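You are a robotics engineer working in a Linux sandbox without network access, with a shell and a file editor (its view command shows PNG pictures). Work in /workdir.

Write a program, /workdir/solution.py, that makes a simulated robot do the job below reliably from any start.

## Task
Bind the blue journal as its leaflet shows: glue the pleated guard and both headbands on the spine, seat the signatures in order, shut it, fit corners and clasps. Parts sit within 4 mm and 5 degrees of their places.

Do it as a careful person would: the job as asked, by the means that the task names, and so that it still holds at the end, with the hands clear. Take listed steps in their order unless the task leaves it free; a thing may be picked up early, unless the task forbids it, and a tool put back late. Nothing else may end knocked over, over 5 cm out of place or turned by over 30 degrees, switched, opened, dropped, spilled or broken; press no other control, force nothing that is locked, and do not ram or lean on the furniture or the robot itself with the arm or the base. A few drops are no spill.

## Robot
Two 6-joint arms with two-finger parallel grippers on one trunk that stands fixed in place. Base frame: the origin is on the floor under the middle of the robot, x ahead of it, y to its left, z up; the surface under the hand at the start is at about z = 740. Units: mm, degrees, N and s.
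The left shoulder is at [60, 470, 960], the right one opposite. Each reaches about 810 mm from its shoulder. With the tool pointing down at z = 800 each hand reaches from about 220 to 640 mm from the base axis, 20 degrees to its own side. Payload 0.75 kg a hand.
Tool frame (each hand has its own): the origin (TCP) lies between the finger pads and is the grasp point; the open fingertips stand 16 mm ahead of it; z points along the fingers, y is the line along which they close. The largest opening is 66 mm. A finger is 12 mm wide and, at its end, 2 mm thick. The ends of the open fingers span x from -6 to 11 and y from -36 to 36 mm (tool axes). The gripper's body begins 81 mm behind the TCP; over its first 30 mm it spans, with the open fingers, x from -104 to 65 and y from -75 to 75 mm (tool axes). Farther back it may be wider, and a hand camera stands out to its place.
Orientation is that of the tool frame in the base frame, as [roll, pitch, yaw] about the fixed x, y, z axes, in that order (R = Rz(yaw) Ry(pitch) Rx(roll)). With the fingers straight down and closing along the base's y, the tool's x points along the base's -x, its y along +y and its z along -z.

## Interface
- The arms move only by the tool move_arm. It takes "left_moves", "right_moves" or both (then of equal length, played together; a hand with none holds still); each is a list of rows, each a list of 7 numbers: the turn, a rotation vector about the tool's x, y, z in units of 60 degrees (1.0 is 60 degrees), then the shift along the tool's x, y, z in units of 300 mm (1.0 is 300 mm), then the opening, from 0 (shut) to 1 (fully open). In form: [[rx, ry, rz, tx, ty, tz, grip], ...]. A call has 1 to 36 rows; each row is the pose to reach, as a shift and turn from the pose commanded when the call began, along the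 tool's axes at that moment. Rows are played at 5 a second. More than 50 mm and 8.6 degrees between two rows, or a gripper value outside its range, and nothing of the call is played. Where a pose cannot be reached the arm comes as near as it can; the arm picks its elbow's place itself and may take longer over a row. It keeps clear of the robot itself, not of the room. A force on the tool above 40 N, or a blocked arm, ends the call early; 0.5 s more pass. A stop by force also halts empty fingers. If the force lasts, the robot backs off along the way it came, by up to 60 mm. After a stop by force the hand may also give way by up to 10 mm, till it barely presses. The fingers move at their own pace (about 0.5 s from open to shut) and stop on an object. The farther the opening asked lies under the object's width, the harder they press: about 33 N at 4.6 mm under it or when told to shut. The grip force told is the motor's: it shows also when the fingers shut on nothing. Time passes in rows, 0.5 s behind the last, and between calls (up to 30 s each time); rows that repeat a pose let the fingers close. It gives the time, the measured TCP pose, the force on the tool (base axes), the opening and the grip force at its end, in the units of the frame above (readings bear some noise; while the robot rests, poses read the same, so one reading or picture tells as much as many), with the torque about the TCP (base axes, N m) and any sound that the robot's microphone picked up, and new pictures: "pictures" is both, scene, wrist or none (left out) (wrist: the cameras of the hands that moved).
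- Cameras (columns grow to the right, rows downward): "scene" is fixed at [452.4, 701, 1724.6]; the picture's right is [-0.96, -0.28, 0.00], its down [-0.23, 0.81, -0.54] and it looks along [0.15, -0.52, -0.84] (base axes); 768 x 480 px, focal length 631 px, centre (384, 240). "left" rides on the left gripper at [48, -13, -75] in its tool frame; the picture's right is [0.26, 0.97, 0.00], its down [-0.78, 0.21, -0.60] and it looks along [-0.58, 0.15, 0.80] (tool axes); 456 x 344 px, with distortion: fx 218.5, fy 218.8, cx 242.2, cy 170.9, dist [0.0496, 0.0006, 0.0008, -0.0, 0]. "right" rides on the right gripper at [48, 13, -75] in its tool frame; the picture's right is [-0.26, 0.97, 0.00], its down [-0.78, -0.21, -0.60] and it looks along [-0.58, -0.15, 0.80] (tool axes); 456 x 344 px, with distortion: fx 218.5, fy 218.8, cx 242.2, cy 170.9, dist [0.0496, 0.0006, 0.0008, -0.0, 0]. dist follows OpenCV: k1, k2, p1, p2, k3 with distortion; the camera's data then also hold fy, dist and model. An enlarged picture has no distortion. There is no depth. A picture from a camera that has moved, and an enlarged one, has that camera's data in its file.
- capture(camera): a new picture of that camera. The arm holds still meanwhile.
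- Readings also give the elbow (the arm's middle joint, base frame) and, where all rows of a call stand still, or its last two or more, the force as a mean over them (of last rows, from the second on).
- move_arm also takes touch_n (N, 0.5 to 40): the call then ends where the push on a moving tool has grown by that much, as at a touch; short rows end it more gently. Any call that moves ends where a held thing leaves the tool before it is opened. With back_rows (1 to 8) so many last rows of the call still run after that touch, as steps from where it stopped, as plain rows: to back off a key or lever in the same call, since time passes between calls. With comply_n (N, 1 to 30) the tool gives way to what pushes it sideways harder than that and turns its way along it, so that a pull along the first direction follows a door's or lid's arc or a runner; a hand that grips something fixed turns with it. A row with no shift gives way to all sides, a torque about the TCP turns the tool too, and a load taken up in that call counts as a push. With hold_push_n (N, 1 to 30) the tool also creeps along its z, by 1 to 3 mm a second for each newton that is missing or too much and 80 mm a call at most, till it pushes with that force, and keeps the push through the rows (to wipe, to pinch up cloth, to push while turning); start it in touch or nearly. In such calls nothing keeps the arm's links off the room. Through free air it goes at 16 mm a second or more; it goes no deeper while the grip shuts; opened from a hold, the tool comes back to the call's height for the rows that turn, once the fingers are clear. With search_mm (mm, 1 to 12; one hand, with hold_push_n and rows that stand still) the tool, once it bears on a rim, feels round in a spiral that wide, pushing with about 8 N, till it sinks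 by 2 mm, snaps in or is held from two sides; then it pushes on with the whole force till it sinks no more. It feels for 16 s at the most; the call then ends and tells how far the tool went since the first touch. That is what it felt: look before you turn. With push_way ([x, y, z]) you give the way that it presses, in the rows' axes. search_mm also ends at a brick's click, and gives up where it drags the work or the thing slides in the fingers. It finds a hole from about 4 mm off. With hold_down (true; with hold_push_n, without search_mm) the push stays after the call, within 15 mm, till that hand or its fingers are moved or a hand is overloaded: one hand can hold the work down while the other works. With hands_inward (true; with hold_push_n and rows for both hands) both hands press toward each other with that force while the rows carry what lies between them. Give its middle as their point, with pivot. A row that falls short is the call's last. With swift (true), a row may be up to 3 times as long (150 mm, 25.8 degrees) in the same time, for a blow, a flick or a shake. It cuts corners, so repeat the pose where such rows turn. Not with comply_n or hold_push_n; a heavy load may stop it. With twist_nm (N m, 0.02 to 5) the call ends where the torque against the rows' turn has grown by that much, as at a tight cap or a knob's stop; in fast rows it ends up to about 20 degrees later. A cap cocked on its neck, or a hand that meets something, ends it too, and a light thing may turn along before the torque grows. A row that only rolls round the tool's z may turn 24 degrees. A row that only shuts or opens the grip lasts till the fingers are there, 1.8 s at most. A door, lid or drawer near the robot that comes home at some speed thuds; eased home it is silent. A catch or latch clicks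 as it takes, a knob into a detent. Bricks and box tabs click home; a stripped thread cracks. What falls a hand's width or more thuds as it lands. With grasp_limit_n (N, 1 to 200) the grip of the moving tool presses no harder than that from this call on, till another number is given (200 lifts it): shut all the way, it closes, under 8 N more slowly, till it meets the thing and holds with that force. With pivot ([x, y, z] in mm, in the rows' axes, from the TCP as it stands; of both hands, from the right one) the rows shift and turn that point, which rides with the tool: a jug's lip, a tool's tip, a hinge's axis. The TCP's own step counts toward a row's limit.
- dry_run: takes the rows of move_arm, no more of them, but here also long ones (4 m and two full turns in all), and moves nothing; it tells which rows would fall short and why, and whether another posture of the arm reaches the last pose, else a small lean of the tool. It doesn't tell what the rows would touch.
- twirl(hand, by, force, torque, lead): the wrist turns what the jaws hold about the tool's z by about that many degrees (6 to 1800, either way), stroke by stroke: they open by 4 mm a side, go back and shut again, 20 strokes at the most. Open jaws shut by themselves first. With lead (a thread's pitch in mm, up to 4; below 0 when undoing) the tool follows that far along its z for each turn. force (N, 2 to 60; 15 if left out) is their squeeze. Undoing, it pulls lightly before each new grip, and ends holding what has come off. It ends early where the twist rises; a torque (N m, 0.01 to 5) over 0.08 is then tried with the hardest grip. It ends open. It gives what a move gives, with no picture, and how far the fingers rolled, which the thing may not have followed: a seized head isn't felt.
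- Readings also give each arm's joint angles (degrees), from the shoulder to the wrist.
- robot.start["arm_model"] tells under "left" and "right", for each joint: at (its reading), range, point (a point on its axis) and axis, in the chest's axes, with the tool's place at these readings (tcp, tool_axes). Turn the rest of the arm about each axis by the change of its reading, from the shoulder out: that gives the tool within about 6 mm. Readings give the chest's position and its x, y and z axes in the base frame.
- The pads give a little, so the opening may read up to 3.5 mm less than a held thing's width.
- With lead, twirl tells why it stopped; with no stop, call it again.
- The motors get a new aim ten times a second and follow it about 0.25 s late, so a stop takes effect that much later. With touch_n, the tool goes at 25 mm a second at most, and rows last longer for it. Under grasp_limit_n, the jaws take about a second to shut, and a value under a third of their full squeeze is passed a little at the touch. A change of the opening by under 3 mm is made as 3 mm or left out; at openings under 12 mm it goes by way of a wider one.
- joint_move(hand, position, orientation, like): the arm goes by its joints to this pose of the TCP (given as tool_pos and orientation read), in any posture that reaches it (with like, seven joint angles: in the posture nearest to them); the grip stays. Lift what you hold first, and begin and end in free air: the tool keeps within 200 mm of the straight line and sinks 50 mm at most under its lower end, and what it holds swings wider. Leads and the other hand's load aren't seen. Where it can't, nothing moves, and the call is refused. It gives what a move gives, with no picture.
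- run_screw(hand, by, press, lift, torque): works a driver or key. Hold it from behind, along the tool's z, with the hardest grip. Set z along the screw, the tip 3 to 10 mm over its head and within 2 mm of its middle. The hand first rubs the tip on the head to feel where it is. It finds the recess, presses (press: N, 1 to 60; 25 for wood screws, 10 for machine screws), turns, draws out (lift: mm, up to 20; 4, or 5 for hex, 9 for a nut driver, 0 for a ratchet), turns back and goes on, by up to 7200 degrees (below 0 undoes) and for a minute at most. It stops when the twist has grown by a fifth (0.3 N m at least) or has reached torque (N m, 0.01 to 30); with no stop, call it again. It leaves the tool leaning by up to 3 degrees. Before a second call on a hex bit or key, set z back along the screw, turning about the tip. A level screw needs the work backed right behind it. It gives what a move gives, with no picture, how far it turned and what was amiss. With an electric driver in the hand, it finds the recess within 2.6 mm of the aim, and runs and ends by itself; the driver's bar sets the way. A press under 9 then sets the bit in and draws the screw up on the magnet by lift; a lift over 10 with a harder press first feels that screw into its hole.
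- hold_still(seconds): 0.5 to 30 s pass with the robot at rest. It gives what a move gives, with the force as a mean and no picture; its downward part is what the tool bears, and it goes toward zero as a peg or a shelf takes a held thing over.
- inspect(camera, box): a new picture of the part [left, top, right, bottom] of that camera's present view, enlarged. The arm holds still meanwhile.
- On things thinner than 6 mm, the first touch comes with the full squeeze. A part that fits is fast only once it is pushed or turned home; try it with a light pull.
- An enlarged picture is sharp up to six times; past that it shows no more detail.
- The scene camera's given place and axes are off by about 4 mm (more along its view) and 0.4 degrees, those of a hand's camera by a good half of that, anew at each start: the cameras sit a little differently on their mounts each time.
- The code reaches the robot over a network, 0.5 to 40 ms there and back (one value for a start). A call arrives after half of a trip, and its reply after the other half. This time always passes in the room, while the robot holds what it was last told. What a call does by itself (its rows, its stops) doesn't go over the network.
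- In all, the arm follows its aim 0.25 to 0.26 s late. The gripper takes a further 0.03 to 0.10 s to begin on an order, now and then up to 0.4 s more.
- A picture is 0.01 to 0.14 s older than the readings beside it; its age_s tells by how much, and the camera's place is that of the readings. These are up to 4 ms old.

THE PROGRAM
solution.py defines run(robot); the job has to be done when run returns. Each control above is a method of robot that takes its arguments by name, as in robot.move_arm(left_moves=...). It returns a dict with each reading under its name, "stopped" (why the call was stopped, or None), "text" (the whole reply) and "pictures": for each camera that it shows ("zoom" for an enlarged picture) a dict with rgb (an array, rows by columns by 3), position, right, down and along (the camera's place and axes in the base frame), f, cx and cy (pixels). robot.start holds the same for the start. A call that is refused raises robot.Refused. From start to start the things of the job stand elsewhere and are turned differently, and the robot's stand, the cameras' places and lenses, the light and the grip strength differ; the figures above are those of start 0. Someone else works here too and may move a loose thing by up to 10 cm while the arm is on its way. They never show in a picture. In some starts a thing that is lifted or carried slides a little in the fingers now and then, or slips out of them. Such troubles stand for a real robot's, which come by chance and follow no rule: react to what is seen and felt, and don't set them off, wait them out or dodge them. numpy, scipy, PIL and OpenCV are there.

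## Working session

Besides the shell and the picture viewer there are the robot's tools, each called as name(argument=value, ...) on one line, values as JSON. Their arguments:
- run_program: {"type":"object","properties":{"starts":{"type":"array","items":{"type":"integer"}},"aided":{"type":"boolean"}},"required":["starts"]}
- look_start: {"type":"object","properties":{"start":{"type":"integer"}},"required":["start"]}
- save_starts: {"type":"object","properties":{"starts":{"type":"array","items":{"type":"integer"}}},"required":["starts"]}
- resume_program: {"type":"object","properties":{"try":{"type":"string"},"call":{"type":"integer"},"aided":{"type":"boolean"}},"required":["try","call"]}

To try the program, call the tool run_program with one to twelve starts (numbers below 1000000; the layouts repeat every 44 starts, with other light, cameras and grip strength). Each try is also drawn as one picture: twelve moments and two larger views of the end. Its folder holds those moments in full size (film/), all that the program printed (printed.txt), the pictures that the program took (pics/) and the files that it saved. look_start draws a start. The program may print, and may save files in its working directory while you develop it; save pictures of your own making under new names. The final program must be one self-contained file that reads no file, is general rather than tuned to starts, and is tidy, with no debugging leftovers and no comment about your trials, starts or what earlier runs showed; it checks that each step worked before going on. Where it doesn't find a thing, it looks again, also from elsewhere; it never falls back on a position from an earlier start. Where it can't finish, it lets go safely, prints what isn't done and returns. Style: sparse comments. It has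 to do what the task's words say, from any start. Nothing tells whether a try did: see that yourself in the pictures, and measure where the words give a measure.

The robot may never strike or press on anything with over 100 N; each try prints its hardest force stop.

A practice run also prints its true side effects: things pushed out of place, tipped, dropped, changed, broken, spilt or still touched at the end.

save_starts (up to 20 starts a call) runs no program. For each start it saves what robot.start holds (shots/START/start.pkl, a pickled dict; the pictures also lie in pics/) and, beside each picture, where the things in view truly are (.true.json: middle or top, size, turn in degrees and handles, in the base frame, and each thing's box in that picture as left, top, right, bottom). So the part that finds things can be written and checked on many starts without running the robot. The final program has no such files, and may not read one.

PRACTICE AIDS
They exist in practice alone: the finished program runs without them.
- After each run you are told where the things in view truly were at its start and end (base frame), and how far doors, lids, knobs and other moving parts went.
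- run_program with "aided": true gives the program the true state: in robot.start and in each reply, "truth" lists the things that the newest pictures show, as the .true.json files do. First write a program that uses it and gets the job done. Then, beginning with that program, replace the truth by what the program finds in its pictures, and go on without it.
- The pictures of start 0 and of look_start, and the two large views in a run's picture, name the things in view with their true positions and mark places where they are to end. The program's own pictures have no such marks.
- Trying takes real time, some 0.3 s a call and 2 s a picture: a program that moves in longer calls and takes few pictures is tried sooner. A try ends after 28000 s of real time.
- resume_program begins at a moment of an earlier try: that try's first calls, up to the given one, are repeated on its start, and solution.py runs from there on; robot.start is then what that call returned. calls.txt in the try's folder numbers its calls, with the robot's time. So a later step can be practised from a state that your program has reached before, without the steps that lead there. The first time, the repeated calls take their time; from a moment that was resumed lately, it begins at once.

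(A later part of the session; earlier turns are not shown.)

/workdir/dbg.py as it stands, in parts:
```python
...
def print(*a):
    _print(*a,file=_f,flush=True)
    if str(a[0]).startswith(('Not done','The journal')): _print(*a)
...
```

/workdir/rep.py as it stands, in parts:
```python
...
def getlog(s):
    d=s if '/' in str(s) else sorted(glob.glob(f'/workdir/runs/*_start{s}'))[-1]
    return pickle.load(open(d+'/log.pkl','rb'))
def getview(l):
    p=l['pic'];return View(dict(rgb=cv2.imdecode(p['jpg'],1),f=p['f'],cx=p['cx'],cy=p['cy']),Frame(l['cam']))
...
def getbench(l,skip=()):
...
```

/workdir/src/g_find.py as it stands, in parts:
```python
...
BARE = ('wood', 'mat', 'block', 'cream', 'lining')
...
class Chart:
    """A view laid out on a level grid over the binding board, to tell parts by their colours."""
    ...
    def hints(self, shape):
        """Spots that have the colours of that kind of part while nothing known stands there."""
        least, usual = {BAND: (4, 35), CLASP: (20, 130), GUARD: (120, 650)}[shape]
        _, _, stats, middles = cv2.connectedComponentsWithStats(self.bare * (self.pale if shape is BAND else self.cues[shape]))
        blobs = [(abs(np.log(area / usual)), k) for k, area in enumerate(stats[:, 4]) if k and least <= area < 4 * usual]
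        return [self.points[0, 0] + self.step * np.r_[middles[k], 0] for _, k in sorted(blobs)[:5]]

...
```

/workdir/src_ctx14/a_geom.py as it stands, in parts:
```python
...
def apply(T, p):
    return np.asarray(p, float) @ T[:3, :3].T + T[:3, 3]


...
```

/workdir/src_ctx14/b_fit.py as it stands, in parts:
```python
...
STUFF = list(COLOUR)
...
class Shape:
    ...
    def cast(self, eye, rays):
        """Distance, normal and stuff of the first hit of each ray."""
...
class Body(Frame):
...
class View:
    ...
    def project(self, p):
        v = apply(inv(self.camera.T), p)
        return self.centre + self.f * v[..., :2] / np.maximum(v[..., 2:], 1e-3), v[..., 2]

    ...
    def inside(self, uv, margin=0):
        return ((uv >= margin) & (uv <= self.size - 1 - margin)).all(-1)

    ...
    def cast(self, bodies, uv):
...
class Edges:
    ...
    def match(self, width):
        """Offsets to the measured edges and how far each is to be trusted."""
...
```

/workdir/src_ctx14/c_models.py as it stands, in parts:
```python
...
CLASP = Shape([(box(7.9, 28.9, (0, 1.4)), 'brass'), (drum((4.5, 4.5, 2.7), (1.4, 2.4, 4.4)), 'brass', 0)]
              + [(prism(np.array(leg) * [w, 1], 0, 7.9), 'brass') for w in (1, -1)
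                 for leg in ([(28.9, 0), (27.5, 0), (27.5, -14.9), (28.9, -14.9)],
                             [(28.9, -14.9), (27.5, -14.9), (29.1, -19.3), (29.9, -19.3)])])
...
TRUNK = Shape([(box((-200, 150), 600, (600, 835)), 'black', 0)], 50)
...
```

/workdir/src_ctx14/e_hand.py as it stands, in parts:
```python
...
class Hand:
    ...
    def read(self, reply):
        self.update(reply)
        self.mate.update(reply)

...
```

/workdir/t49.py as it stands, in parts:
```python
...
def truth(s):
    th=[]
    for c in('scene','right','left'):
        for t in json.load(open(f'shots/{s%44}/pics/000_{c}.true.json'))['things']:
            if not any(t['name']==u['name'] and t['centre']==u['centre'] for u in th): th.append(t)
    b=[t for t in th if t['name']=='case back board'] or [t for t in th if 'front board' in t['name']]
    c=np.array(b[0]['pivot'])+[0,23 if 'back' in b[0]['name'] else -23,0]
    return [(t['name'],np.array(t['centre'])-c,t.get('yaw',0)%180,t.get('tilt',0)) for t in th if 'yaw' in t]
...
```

```bash
cd /workdir && for s in $(seq 1100 1111); do echo "# $s"; ./lg $s '.' 220 '== 6 ' '== 11 ' | grep -E '^  (down|seat )' | paste - - | sed -E 's/what=.*//; s/seat miss=//' | awk '{print}' | cut -c1-190; done | head -100
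```

```text
# 1100
  down 11:0.6,0.8,-0.5 8:0.6,0.1,1.1 6:0.8,-0.4,0.7 3:1.0,-0.5,0.4 0:1.0,-0.5,1.8	  [-0.6 -0.8 2.5 -0.4 0.2 0.1] astray=-0.66 aside=0 
  down 11:-0.5,1.6,-3.0 8:-0.3,1.6,-0.5 6:-0.5,1.4,-1.6 3:1.2,-1.6,1.6 0:3.1,0,1.1	  [1.3 -1.8 1.1 -0.3 -0.3 -0.1] astray=-2 aside=0 
  down 11:0.9,1.0,-3.5 8:0.8,1.0,-0.9 6:0.5,0.6,0.4 3:0.9,-0.2,0.5 0:0.9,-0.7,1.3	  [-1.0 -0.5 2.3 -0.1 0 -0.1] astray=-0.32 aside=0 
  down 11:0.1,0.4,-0.5 8:0.0,0.4,0.2 6:0.4,-0.1,0.3 3:-0.3,-0.3,0.1 0:0.1,-0.4,-0.1	  [0.7 -0.1 1.2 -0.1 -0.2 -0.2] astray=0.14 aside=0 
  down 11:0.7,0,-0.2 8:0.2,1.3,-2.7 6:0.5,1.4,-0.8 3:1.1,1.3,0.5 0:1.0,0.7,2.5	  [-1.0 -0.3 2.5 -0.1 -0.2 -0.4] astray=0.33 aside=0 
# 1101
  down 11:1.6,1.0,-2.0 8:1.4,1.4,0.6 6:1.5,0.0,2.2 3:1.1,-0.1,2.1 0:1.5,0,3.2	  [0.3 0 -0.2 0.1 0.2 0.1] astray=0.06 aside=0 
  down 11:1.1,0.4,-1.4 8:1.1,0.2,-0.8 6:1.1,-0.2,0.8 3:-0.2,-0.2,1.0 0:-0.5,-0.1,1.1	  [-0.3 0.2 0.8 0.1 0.1 0.3] astray=0.51 aside=0 
  down 11:-1.2,0.9,-0.8 8:-0.3,0.5,2.4 6:1.3,-0.1,4.1 3:1.9,-0.7,6.0	  [-1.5 -1.2 18.1 -0.5 3.2 0.3] astray=-0.77 aside=0 
  down 11:0.7,0.2,2.9 8:1.0,0.1,3.9 6:1.2,-0.5,5.3	  [-2.2 0.6 20.2 -0.4 3.2 0.1] astray=0.74 aside=1.30 
  down 11:-0.2,0,0.8 8:1.7,1.3,-0.4 6:0.9,0.9,0 3:1.0,0.7,0.4 0:0.9,0.4,0.5	  [0.1 -0.9 0.9 -0.1 -0.1 -0.2] astray=-1.11 aside=-1.30 
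  down 11:1.2,2.2,-0.4 8:1.1,1.2,-0.2 6:1.1,0.2,0.8 3:0.4,-0.1,-0.3 0:0.4,0,-0.4	  [1.9 -1.9 2.7 -0.3 -0.6 -0.4] astray=-2.40 aside=0 
  down 11:1.0,0.5,1.4 8:0.4,1.4,4.3 6:0.8,0.6,7.4	  [-2.7 0.5 22.3 -0.2 3.2 0.1] astray=0.62 aside=0 
  down 11:0.6,0.9,-0.5 8:0.8,0.3,-0.5 6:0.9,0.7,-0.6 3:0.3,1.1,-0.8 0:0,1.0,0.3	  [0.6 -0.5 1.6 -0.1 0 0] astray=-0.54 aside=-1.30 
# 1102
  down 11:0.0,0.5,-0.1 8:-0.4,1.0,0.9 6:0.9,-0.2,2.0 3:1.1,0,2.2 0:1.1,0.2,1.9	  [-0.2 -1.7 2.4 -0.3 -0.1 -0.1] astray=-1.52 aside=0 
  down 11:1.5,-0.4,0.7 8:1.5,0.3,0.8 6:1.4,-0.6,1.1 3:-0.3,1.7,-0.4 0:-0.3,1.9,-0.9	  [-1.8 -0.9 0 0 0 -0.2] astray=-0.70 aside=0 
  down 11:1.1,-0.2,2.0 8:1.5,-1.0,3.6 6:1.7,-1.6,5.0 3:1.1,-0.9,3.3 0:1.3,-1.2,5.1	  [-2.1 -1.1 14.3 -0.5 3.1 -0.1] astray=-1.24 aside=0 
  down 11:-0.4,-0.4,1.5 8:0.4,-0.3,2.5 6:1.1,0,4.1 3:1.7,-1.0,6.3	  [-1.7 0 18.3 -0.5 3.1 0.3] astray=0.32 aside=1.30 
  down 11:-0.3,1.6,-0.1 8:0.1,0.3,1.0 6:1.0,-1.2,1.9 3:0.9,-1.1,3.1 0:0.9,-1.5,3.7	  [-0.3 -1.1 1.9 -0.2 0 -0.1] astray=-1.26 aside=-1.30 
  down 11:0.9,0.7,-4.4 8:0.9,0.8,-1.8 6:0.6,0.2,-0.1 3:0.8,0.0,1.5 0:-0.4,0.2,1.0	  [0.9 -1.0 3.4 -0.2 -0.1 0.3] astray=-0.54 aside=0 
  down 11:1.1,-0.7,1.9 8:0.6,0.8,0.6 6:0.6,0.4,0.9 3:0.8,-0.4,2.1 0:0.5,-0.1,2.3	  [1.3 -0.9 3.0 -0.4 -0.3 -0.1] astray=-1.10 aside=0 
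# 1103
  down 11:0.9,0.5,1.2 8:1.1,0.2,1.7 6:0.8,0.2,2.2 3:0.9,-0.3,1.6 0:0.9,-0.4,1.0	  [-0.5 0.2 -0.2 0 0.1 0.1] astray=0.30 aside=0 
  down 11:0.4,1.4,-0.6 8:1.0,0.8,0.5 6:1.0,0.3,1.0 3:0.3,-0.4,-0.2 0:0.2,-0.2,0.2	  [0.1 -0.2 1.3 -0.2 0.2 -0.2] astray=-0.37 aside=0 
  down 11:0.7,0.9,0.3 8:0.7,0.6,-0.1 6:0.4,0.4,0.2 3:0.5,0.0,0.1 0:0.3,-0.4,1.3	  [-2.0 0.9 -0.2 0.3 0.3 -0.4] astray=1.41 aside=0 
  down 11:1.0,0.1,-0.6 8:0.9,1.5,1.1 6:0.9,1.2,2.1 3:0.2,0.2,1.4 0:0.3,-0.4,1.3	  [0 -0.4 0.5 0 0 0.1] astray=-0.33 aside=0 
  down 11:0,-0.5,0.4 8:0.0,-0.5,1.1 6:1.3,0.5,3.2 3:0.9,-0.2,3.1 0:1.9,-0.9,5.2	  [-1.6 -1.0 14.3 -0.3 3.1 0.1] astray=-0.86 aside=0 
  down 11:1.0,-0.1,2.5 8:1.8,-0.1,4.2 6:1.2,-0.3,4.4 3:1.4,-0.8,6.7	  [-2.0 0.6 18.7 -0.4 3.2 -0.1] astray=0.52 aside=1.30 
  down 11:0.5,-0.2,1.6 8:1.0,-0.5,2.8 6:1.0,-0.7,4.1 3:1.2,-0.7,4.9	  [-2.2 -2.2 17.0 -0.3 3.3 0.1] astray=-2.05 aside=-1.30 
  down 11:0.1,0.3,0.1 8:0.2,0.2,0.6 6:1.1,0.1,3.0 3:1.7,-0.6,4.2 0:1.5,-1.0,4.8	  [-2.0 -1.1 14.0 -0.3 3.1 0.1] astray=-1.02 aside=0 
  down 11:0.9,0.2,3.2 8:1.0,0,2.7 6:1.4,-0.1,4.1 3:1.4,-0.8,6.9	  [-2.0 0.6 18.7 -0.4 3.0 -0.1] astray=0.47 aside=1.30 
  down 11:0.7,0.5,1.9 8:1.4,0.4,4.9	  [-2.1 -0.9 22.3 -0.1 3.0 0] astray=-0.92 aside=-1.30 
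  down 11:0.3,-0.3,2.4 8:0.5,-0.7,3.2 6:0.7,-1.0,4.5 3:1.1,-1.1,6.3	  [-2.3 -1.1 18.5 -0.6 3.3 0] astray=-1.16 aside=0 
  down 11:0.3,-0.6,0.2 8:0.6,-0.3,1.3 6:0.6,-0.8,1.9 3:0.2,-1.0,2.3 0:0.8,-1.3,5.3	  [-2.6 -0.1 14.6 -0.5 3.2 0.1] astray=06 aside=1.30 
  down 11:-0.2,-0.1,1.9 8:0.1,-0.3,3.7 6:0.3,-0.8,4.3 3:0.7,-1.1,5.8	  [-2.7 0.1 18.0 -0.4 3.3 0.1] astray=0.20 aside=1.30 
  down 11:-0.4,1.0,-0.7 8:0.2,0.2,2.5 6:0.5,0.1,1.9 3:0.6,-0.4,2.5 0:0.6,-0.4,3.2	  [0.6 -0.6 1.2 -0.2 -0.1 0] astray=-0.69 aside=0 
# 1104
  down 11:-0.2,1.1,-1.9 8:-0.2,1.1,0.8 6:0.8,-0.4,1.4 3:1.0,-0.7,0.4 0:0.8,-0.8,1.3	  [-1.4 -0.8 0.7 -0.1 0.1 -0.2] astray=-0.59 aside=0 
  down 11:0.5,-0.2,-1.5 8:2.3,-0.4,0.7 6:2.6,-0.2,3.4 3:2.9,-0.2,5.9	  [6.3 -0.2 18.7 -0.3 -3.8 0.1] astray=-0.21 aside=0 
  down 11:0.5,-0.7,-0.2 8:0.5,-0.1,1.6 6:1.9,-1.1,3.8 3:3.9,-0.7,5.6	  [7.3 0.7 18.7 -0.4 -4.0 0.1] astray=0.60 aside=1.30 
  down 11:0,0.8,-2.5 8:0.2,0.4,0.2 6:0.3,0.8,-0.6 3:-0.3,1.1,0 0:-0.2,1.3,1.0	  [-0.9 -1.6 0.9 -0.2 0 -0.4] astray=-1.03 aside=-1.30 
  down 11:0.4,0.2,1.2 8:0.7,-0.6,2.6 6:1.1,-0.9,4.7 3:1.3,-1.3,5.6	  [-2.1 -1.2 17.6 -0.2 3.2 0] astray=-1.25 aside=0 
  down 11:-0.1,-0.5,2.1 8:0.4,-1.0,4.7	  [-3.0 0.6 22.7 -0.1 3.5 -0.1] astray=0.31 aside=1.30 
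  down 11:0.4,-0.3,1.0 8:0.6,-0.8,2.5 6:-0.7,1.4,-3.1 3:-0.7,1.5,-0.9 0:0.9,0.1,-1.0	  [1.1 -1.1 5.3 -0.3 -0.1 -0.1] astray=-1.23 aside=-1.30 
  down 11:0.5,0,0.9 8:0.7,-0.2,3.3 6:0.8,-0.4,6.2	  [-2.6 -0.1 21.3 -0.1 3.4 -0.2] astray=-0.40 aside=0 
  down 11:0.9,0.4,1.4 8:1.1,0.2,2.0 6:0.9,0,3.9 3:0.5,-1.0,1.0 0:0.5,-0.9,1.0	  [-0.9 0 0.6 0.1 0.3 -0.1] astray=-0.12 aside=1.30 
  down 11:0.2,0.8,-3.1 8:0.4,0.1,-0.4 6:0.4,0.7,-0.6 3:0.7,1.0,0.9 0:1.0,0.9,0.5	  [1.8 0 4.0 -0.1 0 -0.1] astray=-0.12 aside=0 
  down 11:1.1,2.0,-3.0 8:1.1,2.0,-0.3 6:0.6,0.6,-0.3 3:0.9,-0.2,0.8 0:1.3,-0.4,1.4	  [-1.6 -0.7 -0.5 0 0 -0.4] astray=-0.23 aside=0 
# 1105
  down 11:-0.5,0.7,-3.9 8:-0.3,0.6,-1.3 6:0.1,-0.5,0.3 3:-0.1,0,0.8 0:0.2,-0.8,1.6	  [2.0 0.1 2.1 -0.1 -0.2 0.2] astray=0.32 aside=0 
  down 11:0.4,0.9,-3.7 8:0.7,1.2,-1.1 6:0.6,-0.5,1.5 3:0.5,-0.2,1.4 0:0.1,0.3,1.9	  [-2.6 0.9 -1.3 0.4 0.2 -0.1] astray=1.06 aside=0 
  down 11:0.7,0.8,-1.1 8:0.9,0.7,0.3 6:0.8,0.4,0.9 3:0.9,-0.4,0.4 0:1.0,-0.2,0.4	  [-1.4 -0.6 0.6 0 -0.1 -0.3] astray=-0.22 aside=0 
  down 11:-1.1,0.3,0.8 8:-0.5,-0.4,2.2 6:0.9,-0.4,4.5 3:0.7,-0.3,4.7	  [-2.7 -0.8 17.0 -0.3 3.4 0.3] astray=-0.37 aside=0 
  down 11:1.6,0.3,0.5 8:1.6,0.3,0.8 6:1.0,-0.1,-0.5 3:0.9,0.3,1.2 0:0.1,0.3,0.4	  [-0.6 -0.1 1.4 0 0.3 0.2] astray=0.11 aside=1.30 
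  down 11:0.1,0.6,1.2 8:0.6,0.0,4.3 6:1.3,0.4,-1.4 3:0.8,0.8,-1.1 0:1.3,0.3,1.1	  [1.5 -0.5 1.8 -0.1 -0.2 0] astray=-0.48 aside=0 
# 1106
  down 11:-1.1,1.5,-2.8 8:-0.2,-0.2,-1.1 6:0.6,-1.3,0.3 3:-0.2,0.5,-1.0 0:-0.4,0.8,0.9	  [1.3 0 3.1 -0.1 -0.2 0.1] astray=0.08 aside=0 
  down 11:0.5,1.2,-1.2 8:0.5,1.1,-0.3 6:1.0,0.3,0.4 3:0.7,-0.3,0.6 0:0.7,-0.7,0.9	  [-1.2 -1.0 1.2 -0.3 0 -0.1] astray=-0.82 aside=0 
  down 11:0.0,2.0,-3.1 8:-0.3,2.2,-1.7 6:1.0,-0.9,0.0 3:0.3,0.2,-0.9 0:0.4,0.1,0.7	  [-0.3 -0.2 2.3 0 0 0] astray=-0.27 aside=0 
  down 11:0.8,0.2,-1.6 8:0.9,0.3,0.4 6:1.3,-0.7,0.7 3:1.5,-0.2,0.6 0:0.4,0.0,-0.1	  [-1.2 -0.8 0.7 0 0.1 -0.1] astray=-0.59 aside=0 
  down 11:-0.4,3.0,-3.3 8:-0.1,2.2,-1.1 6:0.3,1.0,0.4 3:0.3,0.8,0.8 0:0.7,0.1,1.9	  [-1.0 0.9 0.2 0.3 0 0] astray=0.82 aside=0 
# 1107
  down 11:0.3,1.4,-2.8 8:0.3,1.2,-0.3 6:0.9,0.1,1.4 3:1.3,-0.6,1.3 0:1.0,-0.1,2.2	  [1.0 -0.5 3.5 -0.2 -0.1 0] astray=-0.49 aside=0 
  down 11:2.4,1.3,0.3 8:2.6,0.7,-0.4 6:0.8,0.8,0.1 3:0.7,0.3,0.6 0:0.1,0.8,-0.6	  [-3.3 1.2 -1.0 0.2 0.4 -0.1] astray=1.33 aside=0 
  down 11:0.8,0.4,-0.4 8:1.0,0.1,1.4 6:0.9,0.2,0.1 3:0.2,0.8,-0.2 0:0.1,0.7,0.4	  [0.8 -0.1 0.9 0.1 0 0.2] astray=0.08 aside=0 
  down 11:1.1,1.4,-1.1 8:1.1,1.3,0.0 6:0.9,0.8,0.8 3:0.5,0.4,0 0:0.4,0.3,0.8	  [0.9 -0.5 2.6 -0.2 0 -0.1] astray=-0.65 aside=0 
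  down 11:0.1,0.0,1.6 8:1.3,-0.4,4.5 6:0.8,0.1,0.1 3:0.0,0.6,-0.5 0:0.2,0.5,1.8	  [1.3 -0.1 2.4 0 -0.3 -0.3] astray=-0.44 aside=0 
# 1108
  down 11:-0.2,-0.7,-0.3 8:-1.0,0.7,-1.8 6:0.5,0,0 3:1.2,-0.5,1.9 0:0.9,0.2,2.5	  [0.7 0 0.4 -0.1 -0.2 0] astray=06 aside=0 
  down 11:2.0,1.9,-2.5 8:1.5,1.3,-0.5 6:1.9,0.5,1.7 3:1.4,0.5,1.9 0:1.5,0.3,1.3	  [-0.2 -1.3 2.1 -0.2 -0.1 -0.3] astray=-0.97 aside=0 
  down 11:1.2,0.2,-0.1 8:1.3,-0.1,1.1 6:0.4,0.2,0.9 3:0.6,-0.4,0.9 0:0.5,-0.6,0.7	  [-1.9 -0.2 0.1 0.1 0 -0.4] astray=0.29 aside=0 
  down 11:1.1,-0.4,1.7 8:1.1,-0.4,2.4 6:1.2,-0.5,3.8 3:1.2,-0.1,3.5 0:1.0,-0.1,0.6	  [0.1 -0.2 0.9 -0.1 -0.1 0.1] astray=-0.41 aside=0 
  down 11:0.6,-0.3,0.5 8:-0.2,0.9,-2.9 6:-0.2,1.0,-0.2 3:0,0.8,1.1 0:0.8,0,1.8	  [2.2 -0.9 -0.1 -0.2 -0.2 -0.2] astray=-1.23 aside=0 
# 1109
  down 11:0.3,0.9,-0.2 8:0.6,1.1,0.6 6:0.9,-0.9,0.5 3:1.1,-0.4,0.7 0:0.8,-0.4,1.3	  [-0.2 -0.4 0.2 -0.1 0.1 -0.3] astray=-0.81 aside=0 
  down 11:1.3,-0.5,-0.3 8:5.8,0.6,0.6 6:5.3,1.0,3.3 3:5.6,0.3,5.8	  [8.9 0.8 18.8 -0.3 -3.9 0.4] astray=0.22 aside=0 
  down 11:1.4,0.9,-0.9 8:1.2,0.7,0.4 6:1.1,0.3,0.9 3:0.9,0.3,0 0:0.3,0.3,0.0	  [-1.9 -0.1 0.4 0 0.2 -0.1] astray=0.08 aside=-1.30 
  down 11:0.1,0.3,0.1 8:1.2,1.6,-2.1 6:0,1.6,-2.2 3:0.0,0.4,-1.8 0:0.3,-0.1,0.9	  [0.5 -1.1 2.9 -0.2 -0.1 -0.1] astray=-1.19 aside=0 
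  down 11:-0.6,0.4,0.2 8:0.0,-0.4,-0.8 6:0.0,-0.4,-0.2 3:0.7,1.9,-2.1 0:0.2,2.0,-0.2	  [1.0 -0.5 3.5 -0.1 -0.1 0] astray=-0.48 aside=0 
  down 11:1.8,2.4,-1.9 8:1.6,1.6,0.3 6:2.0,0.9,1.5 3:0.9,0.3,0 0:1.2,0.4,1.3	  [0.4 -0.1 0.8 0.1 0 -0.3] astray=-0.44 aside=0 
# 1110
  down 11:-0.8,0.4,-2.3 8:-1.0,0.3,0.4 6:-0.2,-0.6,0.9 3:0.6,-1.1,0.3 0:0.3,-1.0,0.6	  [0.9 -0.1 0.8 0 -0.1 0] astray=06 aside=0 
  down 11:-0.4,0.7,-0.7 8:-0.1,-0.3,1.9 6:2.8,-0.4,3.7 3:5.1,-0.6,5.5	  [8.4 -0.3 18.5 -0.4 -3.9 0.2] astray=-0.65 aside=0 
  down 11:-0.3,0.5,-1.4 8:-0.2,0.3,1.4 6:0.5,-0.8,3.7 3:3.5,-1.5,5.6	  [6.7 0 18.5 -0.4 -3.8 0.1] astray=-0.23 aside=1.30 
  down 11:0.7,-0.7,0.9 8:0.7,-0.7,1.4 6:1.3,-0.7,3.9 3:3.6,-1.0,5.7	  [6.9 0.4 18.5 -0.4 -3.8 0] astray=0.23 aside=1.30 
  down 11:0.8,0.2,-0.9 8:1.3,-0.3,1.7 6:1.6,-0.1,4.4	  [4.9 0.1 20.0 0 -3.7 0] astray=-0.12 aside=0 
  down 11:0.2,0.4,-0.9 8:0.3,0.3,1.4 6:2.1,-0.4,3.6 3:4.5,-0.3,5.4	  [7.7 1.1 18.5 -0.1 -4.0 0] astray=0.83 aside=1.30 
  down 11:1.0,0.1,0.2 8:0.4,0.6,-0.1 6:0.3,-0.4,-0.7 3:-0.1,-0.8,0.3 0:0.2,-0.6,-0.5	  [-1.1 -0.2 0.4 -0.1 0 -0.2] astray=0.05 aside=-1.30 
  down 11:0.9,0.6,0.3 8:0.9,0.9,1.2 6:0.9,0.7,4.1 3:-0.5,2.2,-4.0 0:-0.6,1.8,-2.4	  [0.8 -0.9 3.6 -0.2 -0.1 0] astray=-1.03 aside=0 
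  down 11:0.4,0.4,0.9 8:0.5,0.1,1.9 6:0.2,-0.2,1.8 3:0.2,-0.3,1.9 0:0.4,0,1.8	  [0.1 0 0.9 0 0 0.1] astray=0.04 aside=0 
  down 11:-0.1,0.1,1.0 8:0.7,-0.5,2.6 6:0.5,0.3,0.7 3:-1.8,3.3,-4.4 0:-0.1,0.9,-3.7	  [2.2 0.2 3.0 0.1 -0.1 -0.1] astray=01 aside=0 
# 1111
  down 11:0.6,1.3,-1.0 8:1.1,0.5,1.5 6:0,0.9,1.0 3:0.3,0.2,1.7 0:0.3,0,1.0	  [-1.1 -1.0 2.4 -0.2 0.1 -0.1] astray=-0.92 aside=0 
  down 11:-1.6,2.8,-2.9 8:-1.6,2.3,-1.6 6:0.7,-0.4,1.0 3:2.3,-0.5,1.2 0:1.7,-0.5,0.5	  [-1.8 0.3 0.4 0.1 0.2 -0.1] astray=0.35 aside=0 
  down 11:1.5,0.2,-1.1 8:0.7,0.2,-0.2 6:0.5,0.2,0.1 3:-0.3,0.6,-0.3 0:-0.3,0.2,-2.2	  [-1.0 -0.4 -0.5 -0.1 0.1 -0.4] astray=0.07 aside=0 
  down 11:0.2,1.1,-2.0 8:0.0,0.9,-0.9 6:0.3,0.3,1.0 3:0.7,-0.2,-1.8 0:0.5,-0.2,-0.8	  [-1.2 0.8 -0.1 0.3 0.1 -0.1] astray=0.91 aside=0 
  down 11:0.2,0.4,1.0 8:0.7,-0.3,2.0 6:0.3,-0.1,1.4 3:0.4,0.2,-0.7 0:0.3,0.0,-0.6	  [0.2 -0.1 1.0 0 0.2 0.1] astray=02 aside=0 
```

```bash
cd /workdir && ./lg 1103 'lead|second|parts|GONE|==' 150 '== 1 ' '== 5 ' | head -40; echo ......; ./lg 1103 'lead|second|==|drag' 110 '== 14 a clasp call 1160' '== 14 a clasp call 1325' | head -70;  echo ....; ./lg 1103 'lead|second|==|drag' 110 '== 14 a clasp call 1736' '== 15 a clasp call 2082' | awk '$3>0.45 || /==|drag/' | head -30
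```

```text
== 1 tidying the parts call 19 clock 15 cpu 4
  lead 3 0.85 [38.6 -179.3] pleated guard [38.5 -179.8 -16.4] y102 T0
  lead 4 0.72 [-26.2 -378.7] headband [-28.0 -378.6 -18.1] y20 T0
  lead 5 0.65 [19.8 -259.4] headband [17.7 -260.5 -18.1] y135 T0
  lead 6 00 [52.9 -253.0] clasp [49.8 -250.8 -18.1] y73 T90
  lead 7 00 [95.3 -250.3] clasp [74.8 -252.8 -18.1] y70 T90
  lead 8 00 [-50.2 -247.3] clasp [-54.7 -253.8 -18.1] y159 T90
  lead 9 00 [6.8 -301.5] clasp [-3.1 -296.8 -18.1] y103 T90
  second 11 0.74 [-28.0 -378.6] headband [-26.9 -378.3 -18.1] y20 T0
  lead 13 0.36 [174.6 -278.7] clasp [173.2 -289.5 -22.1] y140 T0
  lead 14 0.51 [-151.3 -262.5] clasp [-157.3 -259.3 -14.1] y90 T0
  lead 15 00 [106.5 -99.9] clasp [87.4 -108.6 7.9] y90 T90
  lead 16 0.45 [-156.5 -323.6] clasp [-158.0 -322.5 -14.2] y90 T0
  second 18 0.45 [-157.3 -259.3] clasp [-159.2 -269.7 -14.2] y90 T0
  second 20 0.45 [-158.0 -322.5] clasp [-159.1 -329.5 -14.2] y90 T0
  lead 22 0.69 [-91.1 -202.3] clasp [-95.3 -201.0 -14.2] y94 T0
  lead 23 00 [86.8 -250.0] clasp [63.6 -244.8 -18.1] y88 T90
  lead 24 0.46 [-139.8 -185.6] clasp [-143.7 -179.3 -14.2] y85 T0
  lead 25 00 [50.9 -244.1] clasp [63.4 -243.4 -18.1] y89 T90
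  second 27 0.48 [-143.7 -179.3] clasp [-143.6 -184.9 -14.2] y85 T0
  parts pleated guard [38.5 -179.8 -16.4] y102 T0; headband [-26.9 -378.3 -18.1] y20 T0; headband [17.7 -260.5 -18.1] y135 T0; clasp [-95.3 -201.0 -14
== 2 laying out guard and headbands call 52 clock 70 cpu 34
== 3 the pleated guard call 88 clock 121 cpu 41
== 4 a headband call 271 clock 320 cpu 64
  GONE share=0.19 n=94.50 what=clasp est=[297.0 -243.7 759.8][0 0] true=[290.0 -254.0 760.0]y-95T0
== 5 a headband call 433 clock 505 cpu 87
......
== 14 a clasp call 1160 clock 1324 cpu 157
  lead 354 00 [-70.7 -163.3] clasp [-45.4 -167.5 -18.1] y101 T90
  lead 356 00 [-152.8 -265.3] clasp [-145.7 -257.7 -18.1] y85 T90
  lead 358 00 [-13.9 138.4] clasp [-13.8 131.3 -18.1] y109 T90
  lead 359 00 [-157.2 91.9] clasp [-140.9 77.3 -18.1] y132 T90
  lead 360 00 [-69.9 142.4] clasp [-74.4 133.7 -18.1] y160 T90
  lead 361 00 [-135.3 -115.5] clasp [-120.9 -120.8 -18.1] y107 T90
  lead 362 00 [-124.9 96.1] clasp [-138.3 94.4 -18.1] y9 T90
  lead 364 00 [97.9 -219.0] clasp [88.0 -269.0 -18.1] y69 T90
  lead 365 0.29 [281.5 -208.7] clasp [297.5 -222.9 -26.1] y131 T90
  lead 366 00 [59.5 -226.8] clasp [58.9 -226.8 -18.1] y82 T90
  lead 367 00 [240.0 -463.7] clasp [253.3 -474.9 -26.1] y81 T90
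  lead 368 00 [114.0 -233.4] clasp [104.2 -225.6 -18.1] y111 T90
  lead 370 00 [-150.1 -332.2] clasp [-141.4 -349.3 -20.2] y30 T76
  lead 371 0.35 [236.8 -463.1] clasp [254.5 -458.2 -22.1] y3 T0
  lead 372 00 [-51.9 -397.1] clasp [-45.3 -374.4 -18.1] y96 T90
  lead 373 0.48 [10.3 -397.3] clasp [2.2 -394.9 -17.4] y179 T11
  second 375 0.33 [2.2 -394.9] clasp [7.3 -393.4 -15.5] y178 T32
  lead 377 00 [89.3 -280.4] clasp [82.9 -287.1 -18.1] y64 T90
  lead 378 0.37 [232.5 -459.9] clasp [245.1 -469.2 -22.1] y148 T0
  lead 380 0.31 [282.8 -202.7] clasp [299.0 -214.8 -22.1] y114 T0
  lead 382 00 [-146.1 198.7] clasp [-135.0 189.6 -18.1] y103 T90
  lead 383 00 [-31.7 -145.3] clasp [-20.5 -149.5 -18.1] y132 T90
  lead 384 00 [-120.7 171.8] clasp [-128.9 163.0 -18.1] y161 T90
  lead 385 0.34 [282.0 -205.3] clasp [291.2 -218.7 -22.1] y143 T0
  lead 387 0.37 [90.5 -373.7] clasp [91.1 -362.0 -18.1] y92 T90
  lead 388 0.38 [-151.0 -304.6] clasp [-153.1 -307.2 -14.2] y90 T0
  lead 389 00 [-127.2 31.2] clasp [-138.9 41.1 -18.1] y90 T90
  lead 391 00 [-12.1 140.6] clasp [-11.0 132.9 -18.1] y129 T90
  lead 392 00 [99.6 130.2] clasp [84.8 137.0 -18.1] y125 T90
  lead 393 00 [32.5 146.7] clasp [30.2 139.2 -18.1] y94 T90
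  lead 394 00 [72.1 171.7] clasp [66.5 158.6 -18.1] y99 T90
  lead 395 00 [-147.6 251.0] clasp [-124.4 253.7 -18.1] y124 T90
  drag miss=[1.5 -2.6 0 0 0 0.2] p=[557.5 8.6 774.0]
  lead 403 0.32 [206.7 -388.5] clasp [204.6 -375.6 -22.1] y116 T0
  lead 404 00 [13.2 -225.1] clasp [21.1 -225.4 -18.1] y71 T90
  lead 405 00 [54.8 -217.2] clasp [47.7 -219.3 -18.1] y71 T90
  lead 406 00 [-41.4 -188.5] clasp [-36.3 -184.2 -18.1] y90 T90
  lead 407 00 [96.4 -220.8] clasp [72.9 -222.1 -18.1] y70 T90
  lead 409 0.36 [178.1 -286.8] clasp [187.1 -281.7 -26.1] y125 T90
  lead 410 00 [-80.0 -164.6] clasp [-74.0 -164.5 -18.1] y160 T90
  lead 411 00 [-136.6 -136.9] clasp [-137.2 -141.9 -18.1] y88 T90
  lead 412 0.38 [192.9 -246.3] clasp [187.7 -281.5 -26.1] y125 T90
  lead 413 0.47 [-153.7 -263.1] clasp [-156.2 -258.6 -14.2] y90 T0
  second 415 0.44 [-156.2 -258.6] clasp [-159.3 -259.1 -14.2] y90 T0
  lead 417 00 [-84.3 -144.3] clasp [-77.3 -143.5 -18.1] y111 T90
  lead 418 00 [-135.0 -102.4] clasp [-136.6 -107.5 -18.1] y122 T90
  lead 419 00 [-73.6 148.6] clasp [-63.8 138.9 -18.1] y109 T90
  lead 420 00 [31.8 148.0] clasp [31.0 140.0 -18.1] y83 T90
  lead 421 00 [-140.0 -186.2] clasp [-139.5 -160.6 -18.1] y80 T90
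  lead 423 00 [20.2 -194.3] clasp [27.3 -195.5 -18.1] y161 T90
  lead 424 0.31 [276.3 -248.2] clasp [288.0 -257.1 -22.2] y178 T0
  lead 425 00 [59.9 -215.6] clasp [58.8 -215.3 -18.1] y83 T90
  lead 426 00 [101.8 -223.1] clasp [105.2 -222.1 -18.1] y111 T90
  lead 427 00 [-23.4 -158.7] clasp [-33.2 -165.5 -18.1] y159 T90
  lead 429 00 [72.9 -43.7] clasp [76.8 -62.1 -18.1] y29 T90
  lead 430 00 [-16.5 -59.3] clasp [4.6 -61.0 -18.1] y170 T90
  lead 432 00 [1.0 -363.5] clasp [-6.7 -353.6 -18.1] y51 T90
  lead 433 0.43 [178.5 -279.1] clasp [184.3 -280.9 -26.1] y120 T90
  lead 434 0.35 [263.2 -382.4] clasp [268.6 -389.5 -22.2] y149 T0
  lead 435 00 [223.4 -244.8] clasp [220.5 -251.5 -26.1] y68 T90
  lead 436 00 [-64.2 -441.6] clasp [-78.0 -439.4 -26.1] y48 T90
  second 438 0.31 [184.3 -280.9] clasp [184.1 -287.4 -26.1] y115 T90
  lead 440 0.30 [226.6 -231.8] clasp [224.4 -238.2 -26.1] y31 T90
  lead 441 00 [106.5 -107.8] clasp [86.9 -124.3 -18.1] y92 T90
  lead 444 0.37 [91.4 -373.7] clasp [78.5 -363.0 -18.1] y95 T90
  lead 445 0.31 [209.9 -390.4] clasp [215.8 -368.8 -22.2] y148 T0
  lead 446 00 [-142.3 -194.1] clasp [-140.8 -182.7 -18.1] y53 T90
  lead 447 0.36 [-150.8 -304.3] clasp [-153.5 -309.6 -14.2] y90 T0
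  lead 448 0.31 [243.8 -362.6] clasp [249.7 -373.8 -26.1] y147 T90
....
== 14 a clasp call 1736 clock 2069 cpu 377
  drag miss=[-1.2 -0.7 0 0 0 0] p=[439.8 -60.3 774.0]
  lead 691 0.55 [280.4 -214.6] clasp [323.4 -209.9 -26.1] y8 T90
  drag miss=[1.4 -1.8 0 0 0 0] p=[557.4 9.4 774.0]
  lead 725 0.47 [-152.8 -260.9] clasp [-156.7 -257.1 -14.2] y90 T0
  lead 754 0.50 [91.0 -373.9] clasp [91.1 -362.7 -14.1] y91 T0
== 14 a clasp call 1941 clock 2324 cpu 446
  drag miss=[0.4 1.4 0 0 0 -0.1] p=[441.4 -58.2 774.0]
  lead 777 0.79 [-144.6 -214.7] clasp [-144.8 -199.9 -14.1] y85 T0
== 15 a clasp call 2082 clock 2503 cpu 489
```

```bash
cd /workdir && cat show.py; python3 show.py 1103 '^(21|22|24|27|421|446|776|777):' 4
```

```text
import sys,pickle,glob,re
exec(open('/workdir/dev.py').read())
d=sys.argv[1] if '/' in sys.argv[1] else sorted(glob.glob(f'/workdir/runs/*_start{sys.argv[1]}'))[-1]
raw=sys.argv[2].startswith('!')
L=[l for l in pickle.load(open(d+'/log.pkl','rb')) if re.search(sys.argv[2].lstrip('!'),l['name'])]
a=sys.argv[4].split(':') if len(sys.argv)>4 else ['','']
L=L[slice(*[int(x) if x else None for x in a])];cols=int(sys.argv[3]) if len(sys.argv)>3 else 3
ims=[];w=min(1300//cols,650)
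for l in L:
    im=cv2.imdecode(l['pic']['jpg'] if raw or l.get('shown') is None else l['shown'],1);im=cv2.resize(im,(w,int(w*im.shape[0]/im.shape[1])),interpolation=cv2.INTER_AREA);cv2.putText(im,l['name'],(3,14),0,.5,(0,0,0),3);cv2.putText(im,l['name'],(3,14),0,.5,(255,255,0),1);ims.append(im)
sheet(ims,cols);print(d,len(ims))
/workdir/runs/069_start1103 8
```

View /workdir/v/m.png

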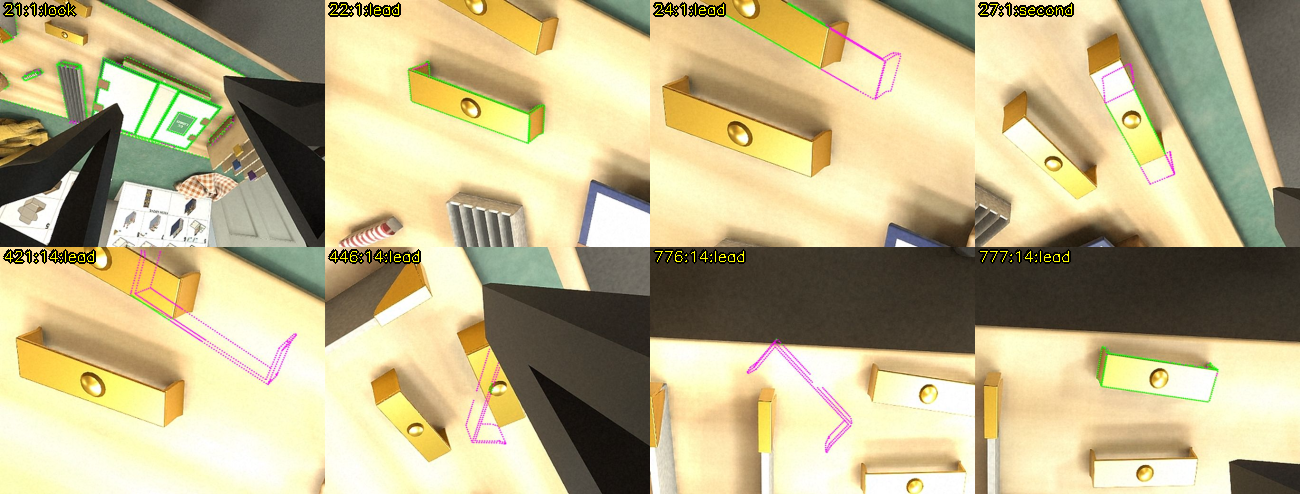

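```bash
cd /workdir && cat rep.py; cat dev.py | head -30; grep -l identify t*.py; cat $(grep -l identify t*.py | sort -V | tail -1); nproc; sed -n '/^def search/,/^def scan/p' src/b_fit.py
```

```text
# offline replay of logged views
import pickle,glob,sys,time
exec(open('/workdir/dev.py').read())
def getlog(s):
    d=s if '/' in str(s) else sorted(glob.glob(f'/workdir/runs/*_start{s}'))[-1]
    return pickle.load(open(d+'/log.pkl','rb'))
def getview(l):
    p=l['pic'];return View(dict(rgb=cv2.imdecode(p['jpg'],1),f=p['f'],cx=p['cx'],cy=p['cy']),Frame(l['cam']))
SH={'table':TABLE,'binding board':BOARD,'case':SPINE,'front board':FRONT,'back board':BACK,'corner':CORNER,'glue bottle':BOTTLE,'pleated guard':GUARD,'headband':BAND,'clasp':CLASP,'arm':LIMB,**{f'{c} signature':s for c,s in SIGNATURES.items()}}
def getbench(l,skip=()):
    b=object.__new__(Job);W=[];nf=0;npalm=0
    for n,T in l['world']:
        if n=='finger': s=FINGERS[nf%2];nf+=1
        elif n=='palm': s=palm_shape((1,-1)[npalm]);npalm+=1
        else: s=SH[n]
        if n not in skip: W.append(Body(n,s,T))
    b.table,b.board,b.spine=W[:3];b.covers=W[3:5];b.everything=lambda:W;b.parts=[];b.W=W
    for x in W[2:]: x.attach(b.board)
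    return b
def brief(b,p):
    T=inv(b.board.T)@p.T
    return f"{np.round(apply(T,p.shape.middle),1)} y{np.degrees(np.arctan2(T[1,1],T[0,1]))%180:.0f} T{np.degrees(np.arccos(min(T[2,2],1))):.0f}"
def overlay(v,edges):
    im=cv2.resize(v.rgb,None,fx=1.5,fy=1.5,interpolation=cv2.INTER_CUBIC);S=1.5
    for e in edges:
        if e.view is v:
            for (a,b),w in zip(v.project(e.points())[0],e.match(1.0)[1]): cv2.circle(im,(int(((a+.5)*S-.5)*16),int(((b+.5)*S-.5)*16)),16,(0,255,0) if w>.5 else (255,0,255),-1,cv2.LINE_AA,4)
    return im
import glob,pickle,time,json,sys
for f in sorted(glob.glob('/workdir/src/[a-y]_*.py')): exec(compile(open(f).read(),f,'exec'))
from PIL import Image
np.set_printoptions(precision=2,suppress=True,linewidth=170)
def campose(p): return pose(p['position'],Rotation.from_matrix(np.array([p['right'],p['down'],p['along']]).T).as_matrix())
def draw(view,bodies,world=None,S=2,fit=None):
    im=cv2.resize(view.rgb,None,fx=S,fy=S,interpolation=cv2.INTER_CUBIC)
    for e in outline([view],bodies,world or bodies,most=600):
        e.measure(4);t=e.match(1.0)[1]
        for (u,v),w in zip(e.uv,t): cv2.circle(im,(int(((u+.5)*S-.5)*16),int(((v+.5)*S-.5)*16)),14,(0,255,0) if w>.5 else (255,0,255),-1,cv2.LINE_AA,4)
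    return im
def sheet(ims,cols=2,out='/workdir/v/m.png',scale=1):
    if scale!=1: ims=[cv2.resize(i,None,fx=scale,fy=scale,interpolation=cv2.INTER_AREA) for i in ims]
    w=max(i.shape[1] for i in ims);h=max(i.shape[0] for i in ims)
    M=np.zeros((h*((len(ims)+cols-1)//cols),w*min(cols,len(ims)),3),np.uint8)
    for k,i in enumerate(ims): M[k//cols*h:k//cols*h+i.shape[0],k%cols*w:k%cols*w+i.shape[1]]=i
    Image.fromarray(M).save(out)
def toolpose(r,h): return pose(r[h+'_tool_pos'],Rotation.from_euler('xyz',r[h+'_orientation'],degrees=True).as_matrix())
def plot(rows,out='/workdir/v/m.png',W=1400,H=170):
    M=np.full((H*len(rows),W,3),255,np.uint8)
    for r,ser in enumerate(rows):
        lo=min(np.min(s) for s in ser);hi=max(np.max(s) for s in ser)+1e-9
        yy=lambda v:int(r*H+H-8-(v-lo)/(hi-lo)*(H-16))
        st=10**np.floor(np.log10(hi-lo));st=st/2 if (hi-lo)/st<3 else st
        for g in np.arange(np.ceil(lo/st)*st,hi,st): cv2.line(M,(40,yy(g)),(W,yy(g)),(220,220,220));cv2.putText(M,f'{g:.3g}',(0,yy(g)+4),0,.35,(0,0,0))
        for s,c in zip(ser,[(0,0,0),(255,0,0),(0,150,0),(0,0,255),(200,0,200),(0,180,180)]):
            P=np.array([(int(40+i*(W-50)/max(len(s)-1,1)),yy(v)) for i,v in enumerate(s)],np.int32)
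            cv2.polylines(M,[P],False,c,1,cv2.LINE_AA)
            for p in P: cv2.circle(M,tuple(p.tolist()),2,c,-1)
        cv2.line(M,(0,r*H),(W,r*H),(0,0,0))
t29.py
t40.py
t49.py
t50.py
exec(open('t49.py').read().split("def job")[0])
ims=[]
for d,k,sh in eval(sys.argv[1]):
    L=getlog('runs/'+d);l=L[k];b=getbench(l);arms=[x for x in b.W if x.name in('finger','palm','arm')];b.hands=[];b.parts=[x for x in b.W[5:] if x not in arms];v=getview(l);v.blinds=arms
    w=L[max(j for j in range(k) if L[j]['name'].endswith('look'))];wb=getbench(w);wood=Chart(getview(w),wb.W,wb.board,(30,-15),(260,455),6).wood
    r=sh.radius+14;C=Chart(v,b.things()+v.blinds,b.board,l['spot'],(r,r),r/36,wood).single_out(sh)
    p=Body('x',sh,parent=b.board);g=[]
    for p.local in list(b.guesses(C,p,l['spot'])): g.append(brief(b,p))
    DETAIL.clear();sc=b.identify([C],p,l['spot']);print(d,k,round(sc,2),brief(b,p));print('   ',*g,*[f'{e:.2f} {o[0]:.2f};' for (e,o) in DETAIL])
    es=outline([v],[p],b.things());[e.measure(4) for e in es];im=overlay(v,es)
    for u in C.uv[C.patch]*1.5: cv2.circle(im,(int(u[0]),int(u[1])),0,(0,255,255),-1)
    h=int(v.f/v.project(p.middle)[1]*1.5*(sh.radius+4));ims.append(cv2.resize(cv2.getRectSubPix(im,(2*h,2*h),tuple(map(float,v.project(p.middle)[0]*1.5))),(600,600),interpolation=cv2.INTER_CUBIC))
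sheet(ims,4)
2
def search(views, bodies, world, frame, cov, tries=1500, rounds=4):
    """Moves the frame, within cov, to where the edges of the bodies lie on edges in the views."""
    rng = np.random.default_rng(0)
    parts = [(e, e.view.project(e.points())[0], e.view.motion(e.points(), e.body, frame)) for e in outline(views, bodies, world, 130)]
    parts = [(e, np.float32(uv[..., None]), np.float32(J)) for e, uv, J in parts if J.any()]
    if not parts:
        return 0.0
    total = sum(e.telling.sum() for e, _, _ in parts)
    precision = np.linalg.inv(cov + 1e-9 * np.eye(6))
    root = np.linalg.cholesky(cov + 1e-9 * np.eye(6))
    seeds = np.zeros((1, 6))
    for k in range(rounds):
        scale = 0.42 ** k
        d = seeds[rng.integers(len(seeds), size=tries)] + scale * rng.normal(size=(tries, 6)) @ root.T
        d[:len(seeds)] = seeds
        score = -0.004 * np.einsum('ij,jk,ik->i', d, precision, d)
        for e, uv, J in parts:
            at = uv + (J.reshape(-1, 6) @ np.float32(d.T)).reshape(-1, 2, tries)
            score += e.tally(at[:, 0], at[:, 1], 0.22 * scale * np.sqrt(((J @ root) ** 2).sum((1, 2)).mean())) / total
        seeds = d[np.argsort(-score)[:30 if k == 0 else 10]]
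    frame.T = nudge(frame.T, seeds[0])
    return score.max()


def scan(view, bodies, world, frame, radius, step, yaws):
```

```bash
cd /workdir && ls runs/069_start1103 | grep -v ck_; cat t49.py; ls runs | sed 's/_.*//' | uniq -c | tail -22 | tr '\n' ' '; ls runs/069_start1103/pics | head -5; ls shots | tr '\n' ' '
```

```text
calls.txt
film
film.png
log.pkl
log.txt
pics
printed.txt
solution.py
truth.pkl
# replay identify on logged leads made before any drag, against the truth of the layout
exec(open('rep.py').read());import re
from multiprocessing import Pool
def truth(s):
    th=[]
    for c in('scene','right','left'):
        for t in json.load(open(f'shots/{s%44}/pics/000_{c}.true.json'))['things']:
            if not any(t['name']==u['name'] and t['centre']==u['centre'] for u in th): th.append(t)
    b=[t for t in th if t['name']=='case back board'] or [t for t in th if 'front board' in t['name']]
    c=np.array(b[0]['pivot'])+[0,23 if 'back' in b[0]['name'] else -23,0]
    return [(t['name'],np.array(t['centre'])-c,t.get('yaw',0)%180,t.get('tilt',0)) for t in th if 'yaw' in t]
def job(d):
    s=int(d.split('start')[1]);L=getlog(d);TR=truth(s);out=[];leads={}
    for line in open(d+'/log.txt'):
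        if line.startswith('== 2') or ' take ' in line: break
        m=re.match(r'\s+(lead|second) (\d+) ([\d.]+) \[.*?\] (\D+) \[',line)
        if not m: continue
        l=L[int(m[2])]
        if 'spot' not in l: continue
        b=getbench(l);sh=SH[m[4]];W=b.W;arms=[x for x in W if x.name in('finger','palm','arm')]
        b.hands=[];b.parts=[x for x in W[5:] if x not in arms];v=getview(l);v.blinds=arms;V=[v]
        if m[1]=='lead': leads[sh,int(m[2])]=(v,l['spot'])
        else: V=[min((x for (q,_),x in list(leads.items())[::-1] if q is sh),key=lambda x:np.linalg.norm(x[1][:2]-l['spot'][:2])//15)[0],v]
        w=L[max(k for k in range(int(m[2])) if L[k]['name'].endswith('look'))];wb=getbench(w);wood=Chart(getview(w),wb.W,wb.board,(30,-15),(260,455),6).wood
        r=sh.radius+14;C=[Chart(x,b.things()+x.blinds,b.board,l['spot'],(r,r),r/36,wood).single_out(sh) for x in V];DETAIL.clear()
        p=Body(m[4],sh,parent=b.board);t0=time.time();sc=b.identify(C,p,l['spot']);det=max(DETAIL or [(0,[0])],key=lambda x:x[0]**3*np.mean(x[1]));mid=apply(p.local,sh.middle)
        t=min((t for t in TR if m[4].split()[-1] in t[0]),key=lambda t:np.linalg.norm(t[1]-mid));e=mid-t[1]
        yaw=(np.degrees(np.arctan2(p.local[1,1],p.local[0,1]))-t[2]+90)%180-90;T=np.degrees(np.arccos(min(p.local[2,2],1)))
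        false=np.linalg.norm(e)>20;bad=np.abs(e).max()>3.5 or abs(yaw)>3 or abs(T-t[3])>3
        if (false and sc>.3) or (bad and not false) or (sc<.62 and not false) or ALL:
            out.append(f"{d[5:]} {m[1][:3]}{m[2]} {m[4][-5:]} {sc:.2f}({det[0]:.2f} {np.round(det[1],2)}) "+(f'FALSE {mid.round()}' if false else f'e={e.round(1)} y{yaw:.0f} T{T:.0f}/{t[3]}'+' BAD'*int(bad))+f' {time.time()-t0:.0f}s')
        else: out.append('')
    return out
ALL=0
if __name__=='__main__':
    R=sum(Pool(2).map(job,sorted(glob.glob('runs/'+sys.argv[1]+'_start*'))),[]);print(len(R),'leads');print('\n'.join(r for r in R if r))
      1 048       1 049       1 050       8 051       1 052      12 053      12 054       3 055       2 056      12 057      12 058       2 059       1 060       1 061       1 062       1 063      12 064      12 065       4 066       1 067       1 068      12 069 000_left.json
000_left.png
000_right.json
000_right.png
000_scene.json
0 1 10 11 12 13 14 15 16 17 18 19 2 20 21 22 23 24 25 26 27 28 29 3 30 31 4 5 6 7 8 9 
```

```bash
cd /workdir && cat > t90.py <<'EOF'
# replay clasp hints on logged whole views of step 1 (before anything is moved), against the truth of the layout
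exec(open('t49.py').read().split("def job")[0])
import os
def views(d):
    L=getlog(d);last=0
    for line in open(d+'/log.txt'):
        if line.startswith('== 2') or ' take ' in line: break
        m=re.match(r'\s+(lead|second) (\d+)',line)
        if m: last=int(m[2])
    return L,[k for k in range(last) if L[k]['name'].endswith(':1:look') and L[k+1]['name'].endswith('lead')]
def job(d):
    s=int(d.split('start')[1])
    if s%44>31 or not os.path.exists(d+'/log.pkl'): return []
    L,ks=views(d);TR=[t for t in truth(s) if 'clasp' in t[0]];out=[]
    for k in ks:
        l=L[k];b=getbench(l);W=[x for x in b.W if x.name!='clasp'];v=getview(l)
        C=Chart(v,W+[Body('t',TRUNK)],b.board,(30,-15),(260,455),3);H=C.hints(CLASP)
        seen=[]
        for t in TR:
            p=apply(b.board.T,t[1]);uv,z=v.project(p[None])
            if v.inside(uv,15)[0] and np.linalg.norm(p-v.camera.p)<500 and v.cast(W,uv)[2][0] in [STUFF.index(n) for n in BARE]:
                e=[np.linalg.norm((h-t[1])[:2]) for h in H];seen.append(min(e+[99]))
        false=sum(min(np.linalg.norm((h-t[1])[:2]) for t in TR)>30 for h in H)
        out.append((d[5:],k,seen,false))
    return out
if __name__=='__main__':
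    R=sum(Pool(2).map(job,sorted(sum([glob.glob(f'runs/{r}_start*') for r in sys.argv[1].split(',')],[]))),[])
    E=np.array(sum([r[2] for r in R],[]));print(len(R),'views',len(E),'clasps; off >15:',(E>15).sum(),'>30:',(E>30).sum(),'false hints',sum(r[3] for r in R))
    print(*[f'{r[0]}:{r[1]} {np.round(r[2])};' for r in R if max(r[2]+[0])>15])
EOF
time python3 t90.py 053,054,057,064,065,069
```

```text
112 views 119 clasps; off >15: 31 >30: 16 false hints 81
053_start103:2 [99]; 053_start103:10 [99 99]; 053_start104:10 [16.  3.]; 053_start113:2 [99]; 053_start113:7 [99 99]; 053_start90:7 [52. 14.]; 053_start91:10 [17. 14.]; 053_start94:6 [50.  5.]; 053_start98:8 [16.  2.]; 054_start101:11 [48.  2.]; 054_start107:10 [16.  3.]; 054_start111:8 [49.  5.]; 054_start111:12 [27. 13.]; 054_start113:2 [99]; 054_start94:6 [50.  5.]; 054_start98:8 [14. 16.]; 057_start133:10 [15. 14.]; 057_start149:9 [26.  2.]; 057_start156:8 [19. 19.]; 057_start160:8 [17.  2.]; 069_start1101:10 [16. 16.]; 069_start1102:7 [14. 17.]; 069_start1103:12 [53. 63.]; 069_start1106:6 [56. 21.]; 069_start1111:8 [52. 13.];
real	0m12.006s
user	0m18.648s
sys	0m2.020s
```

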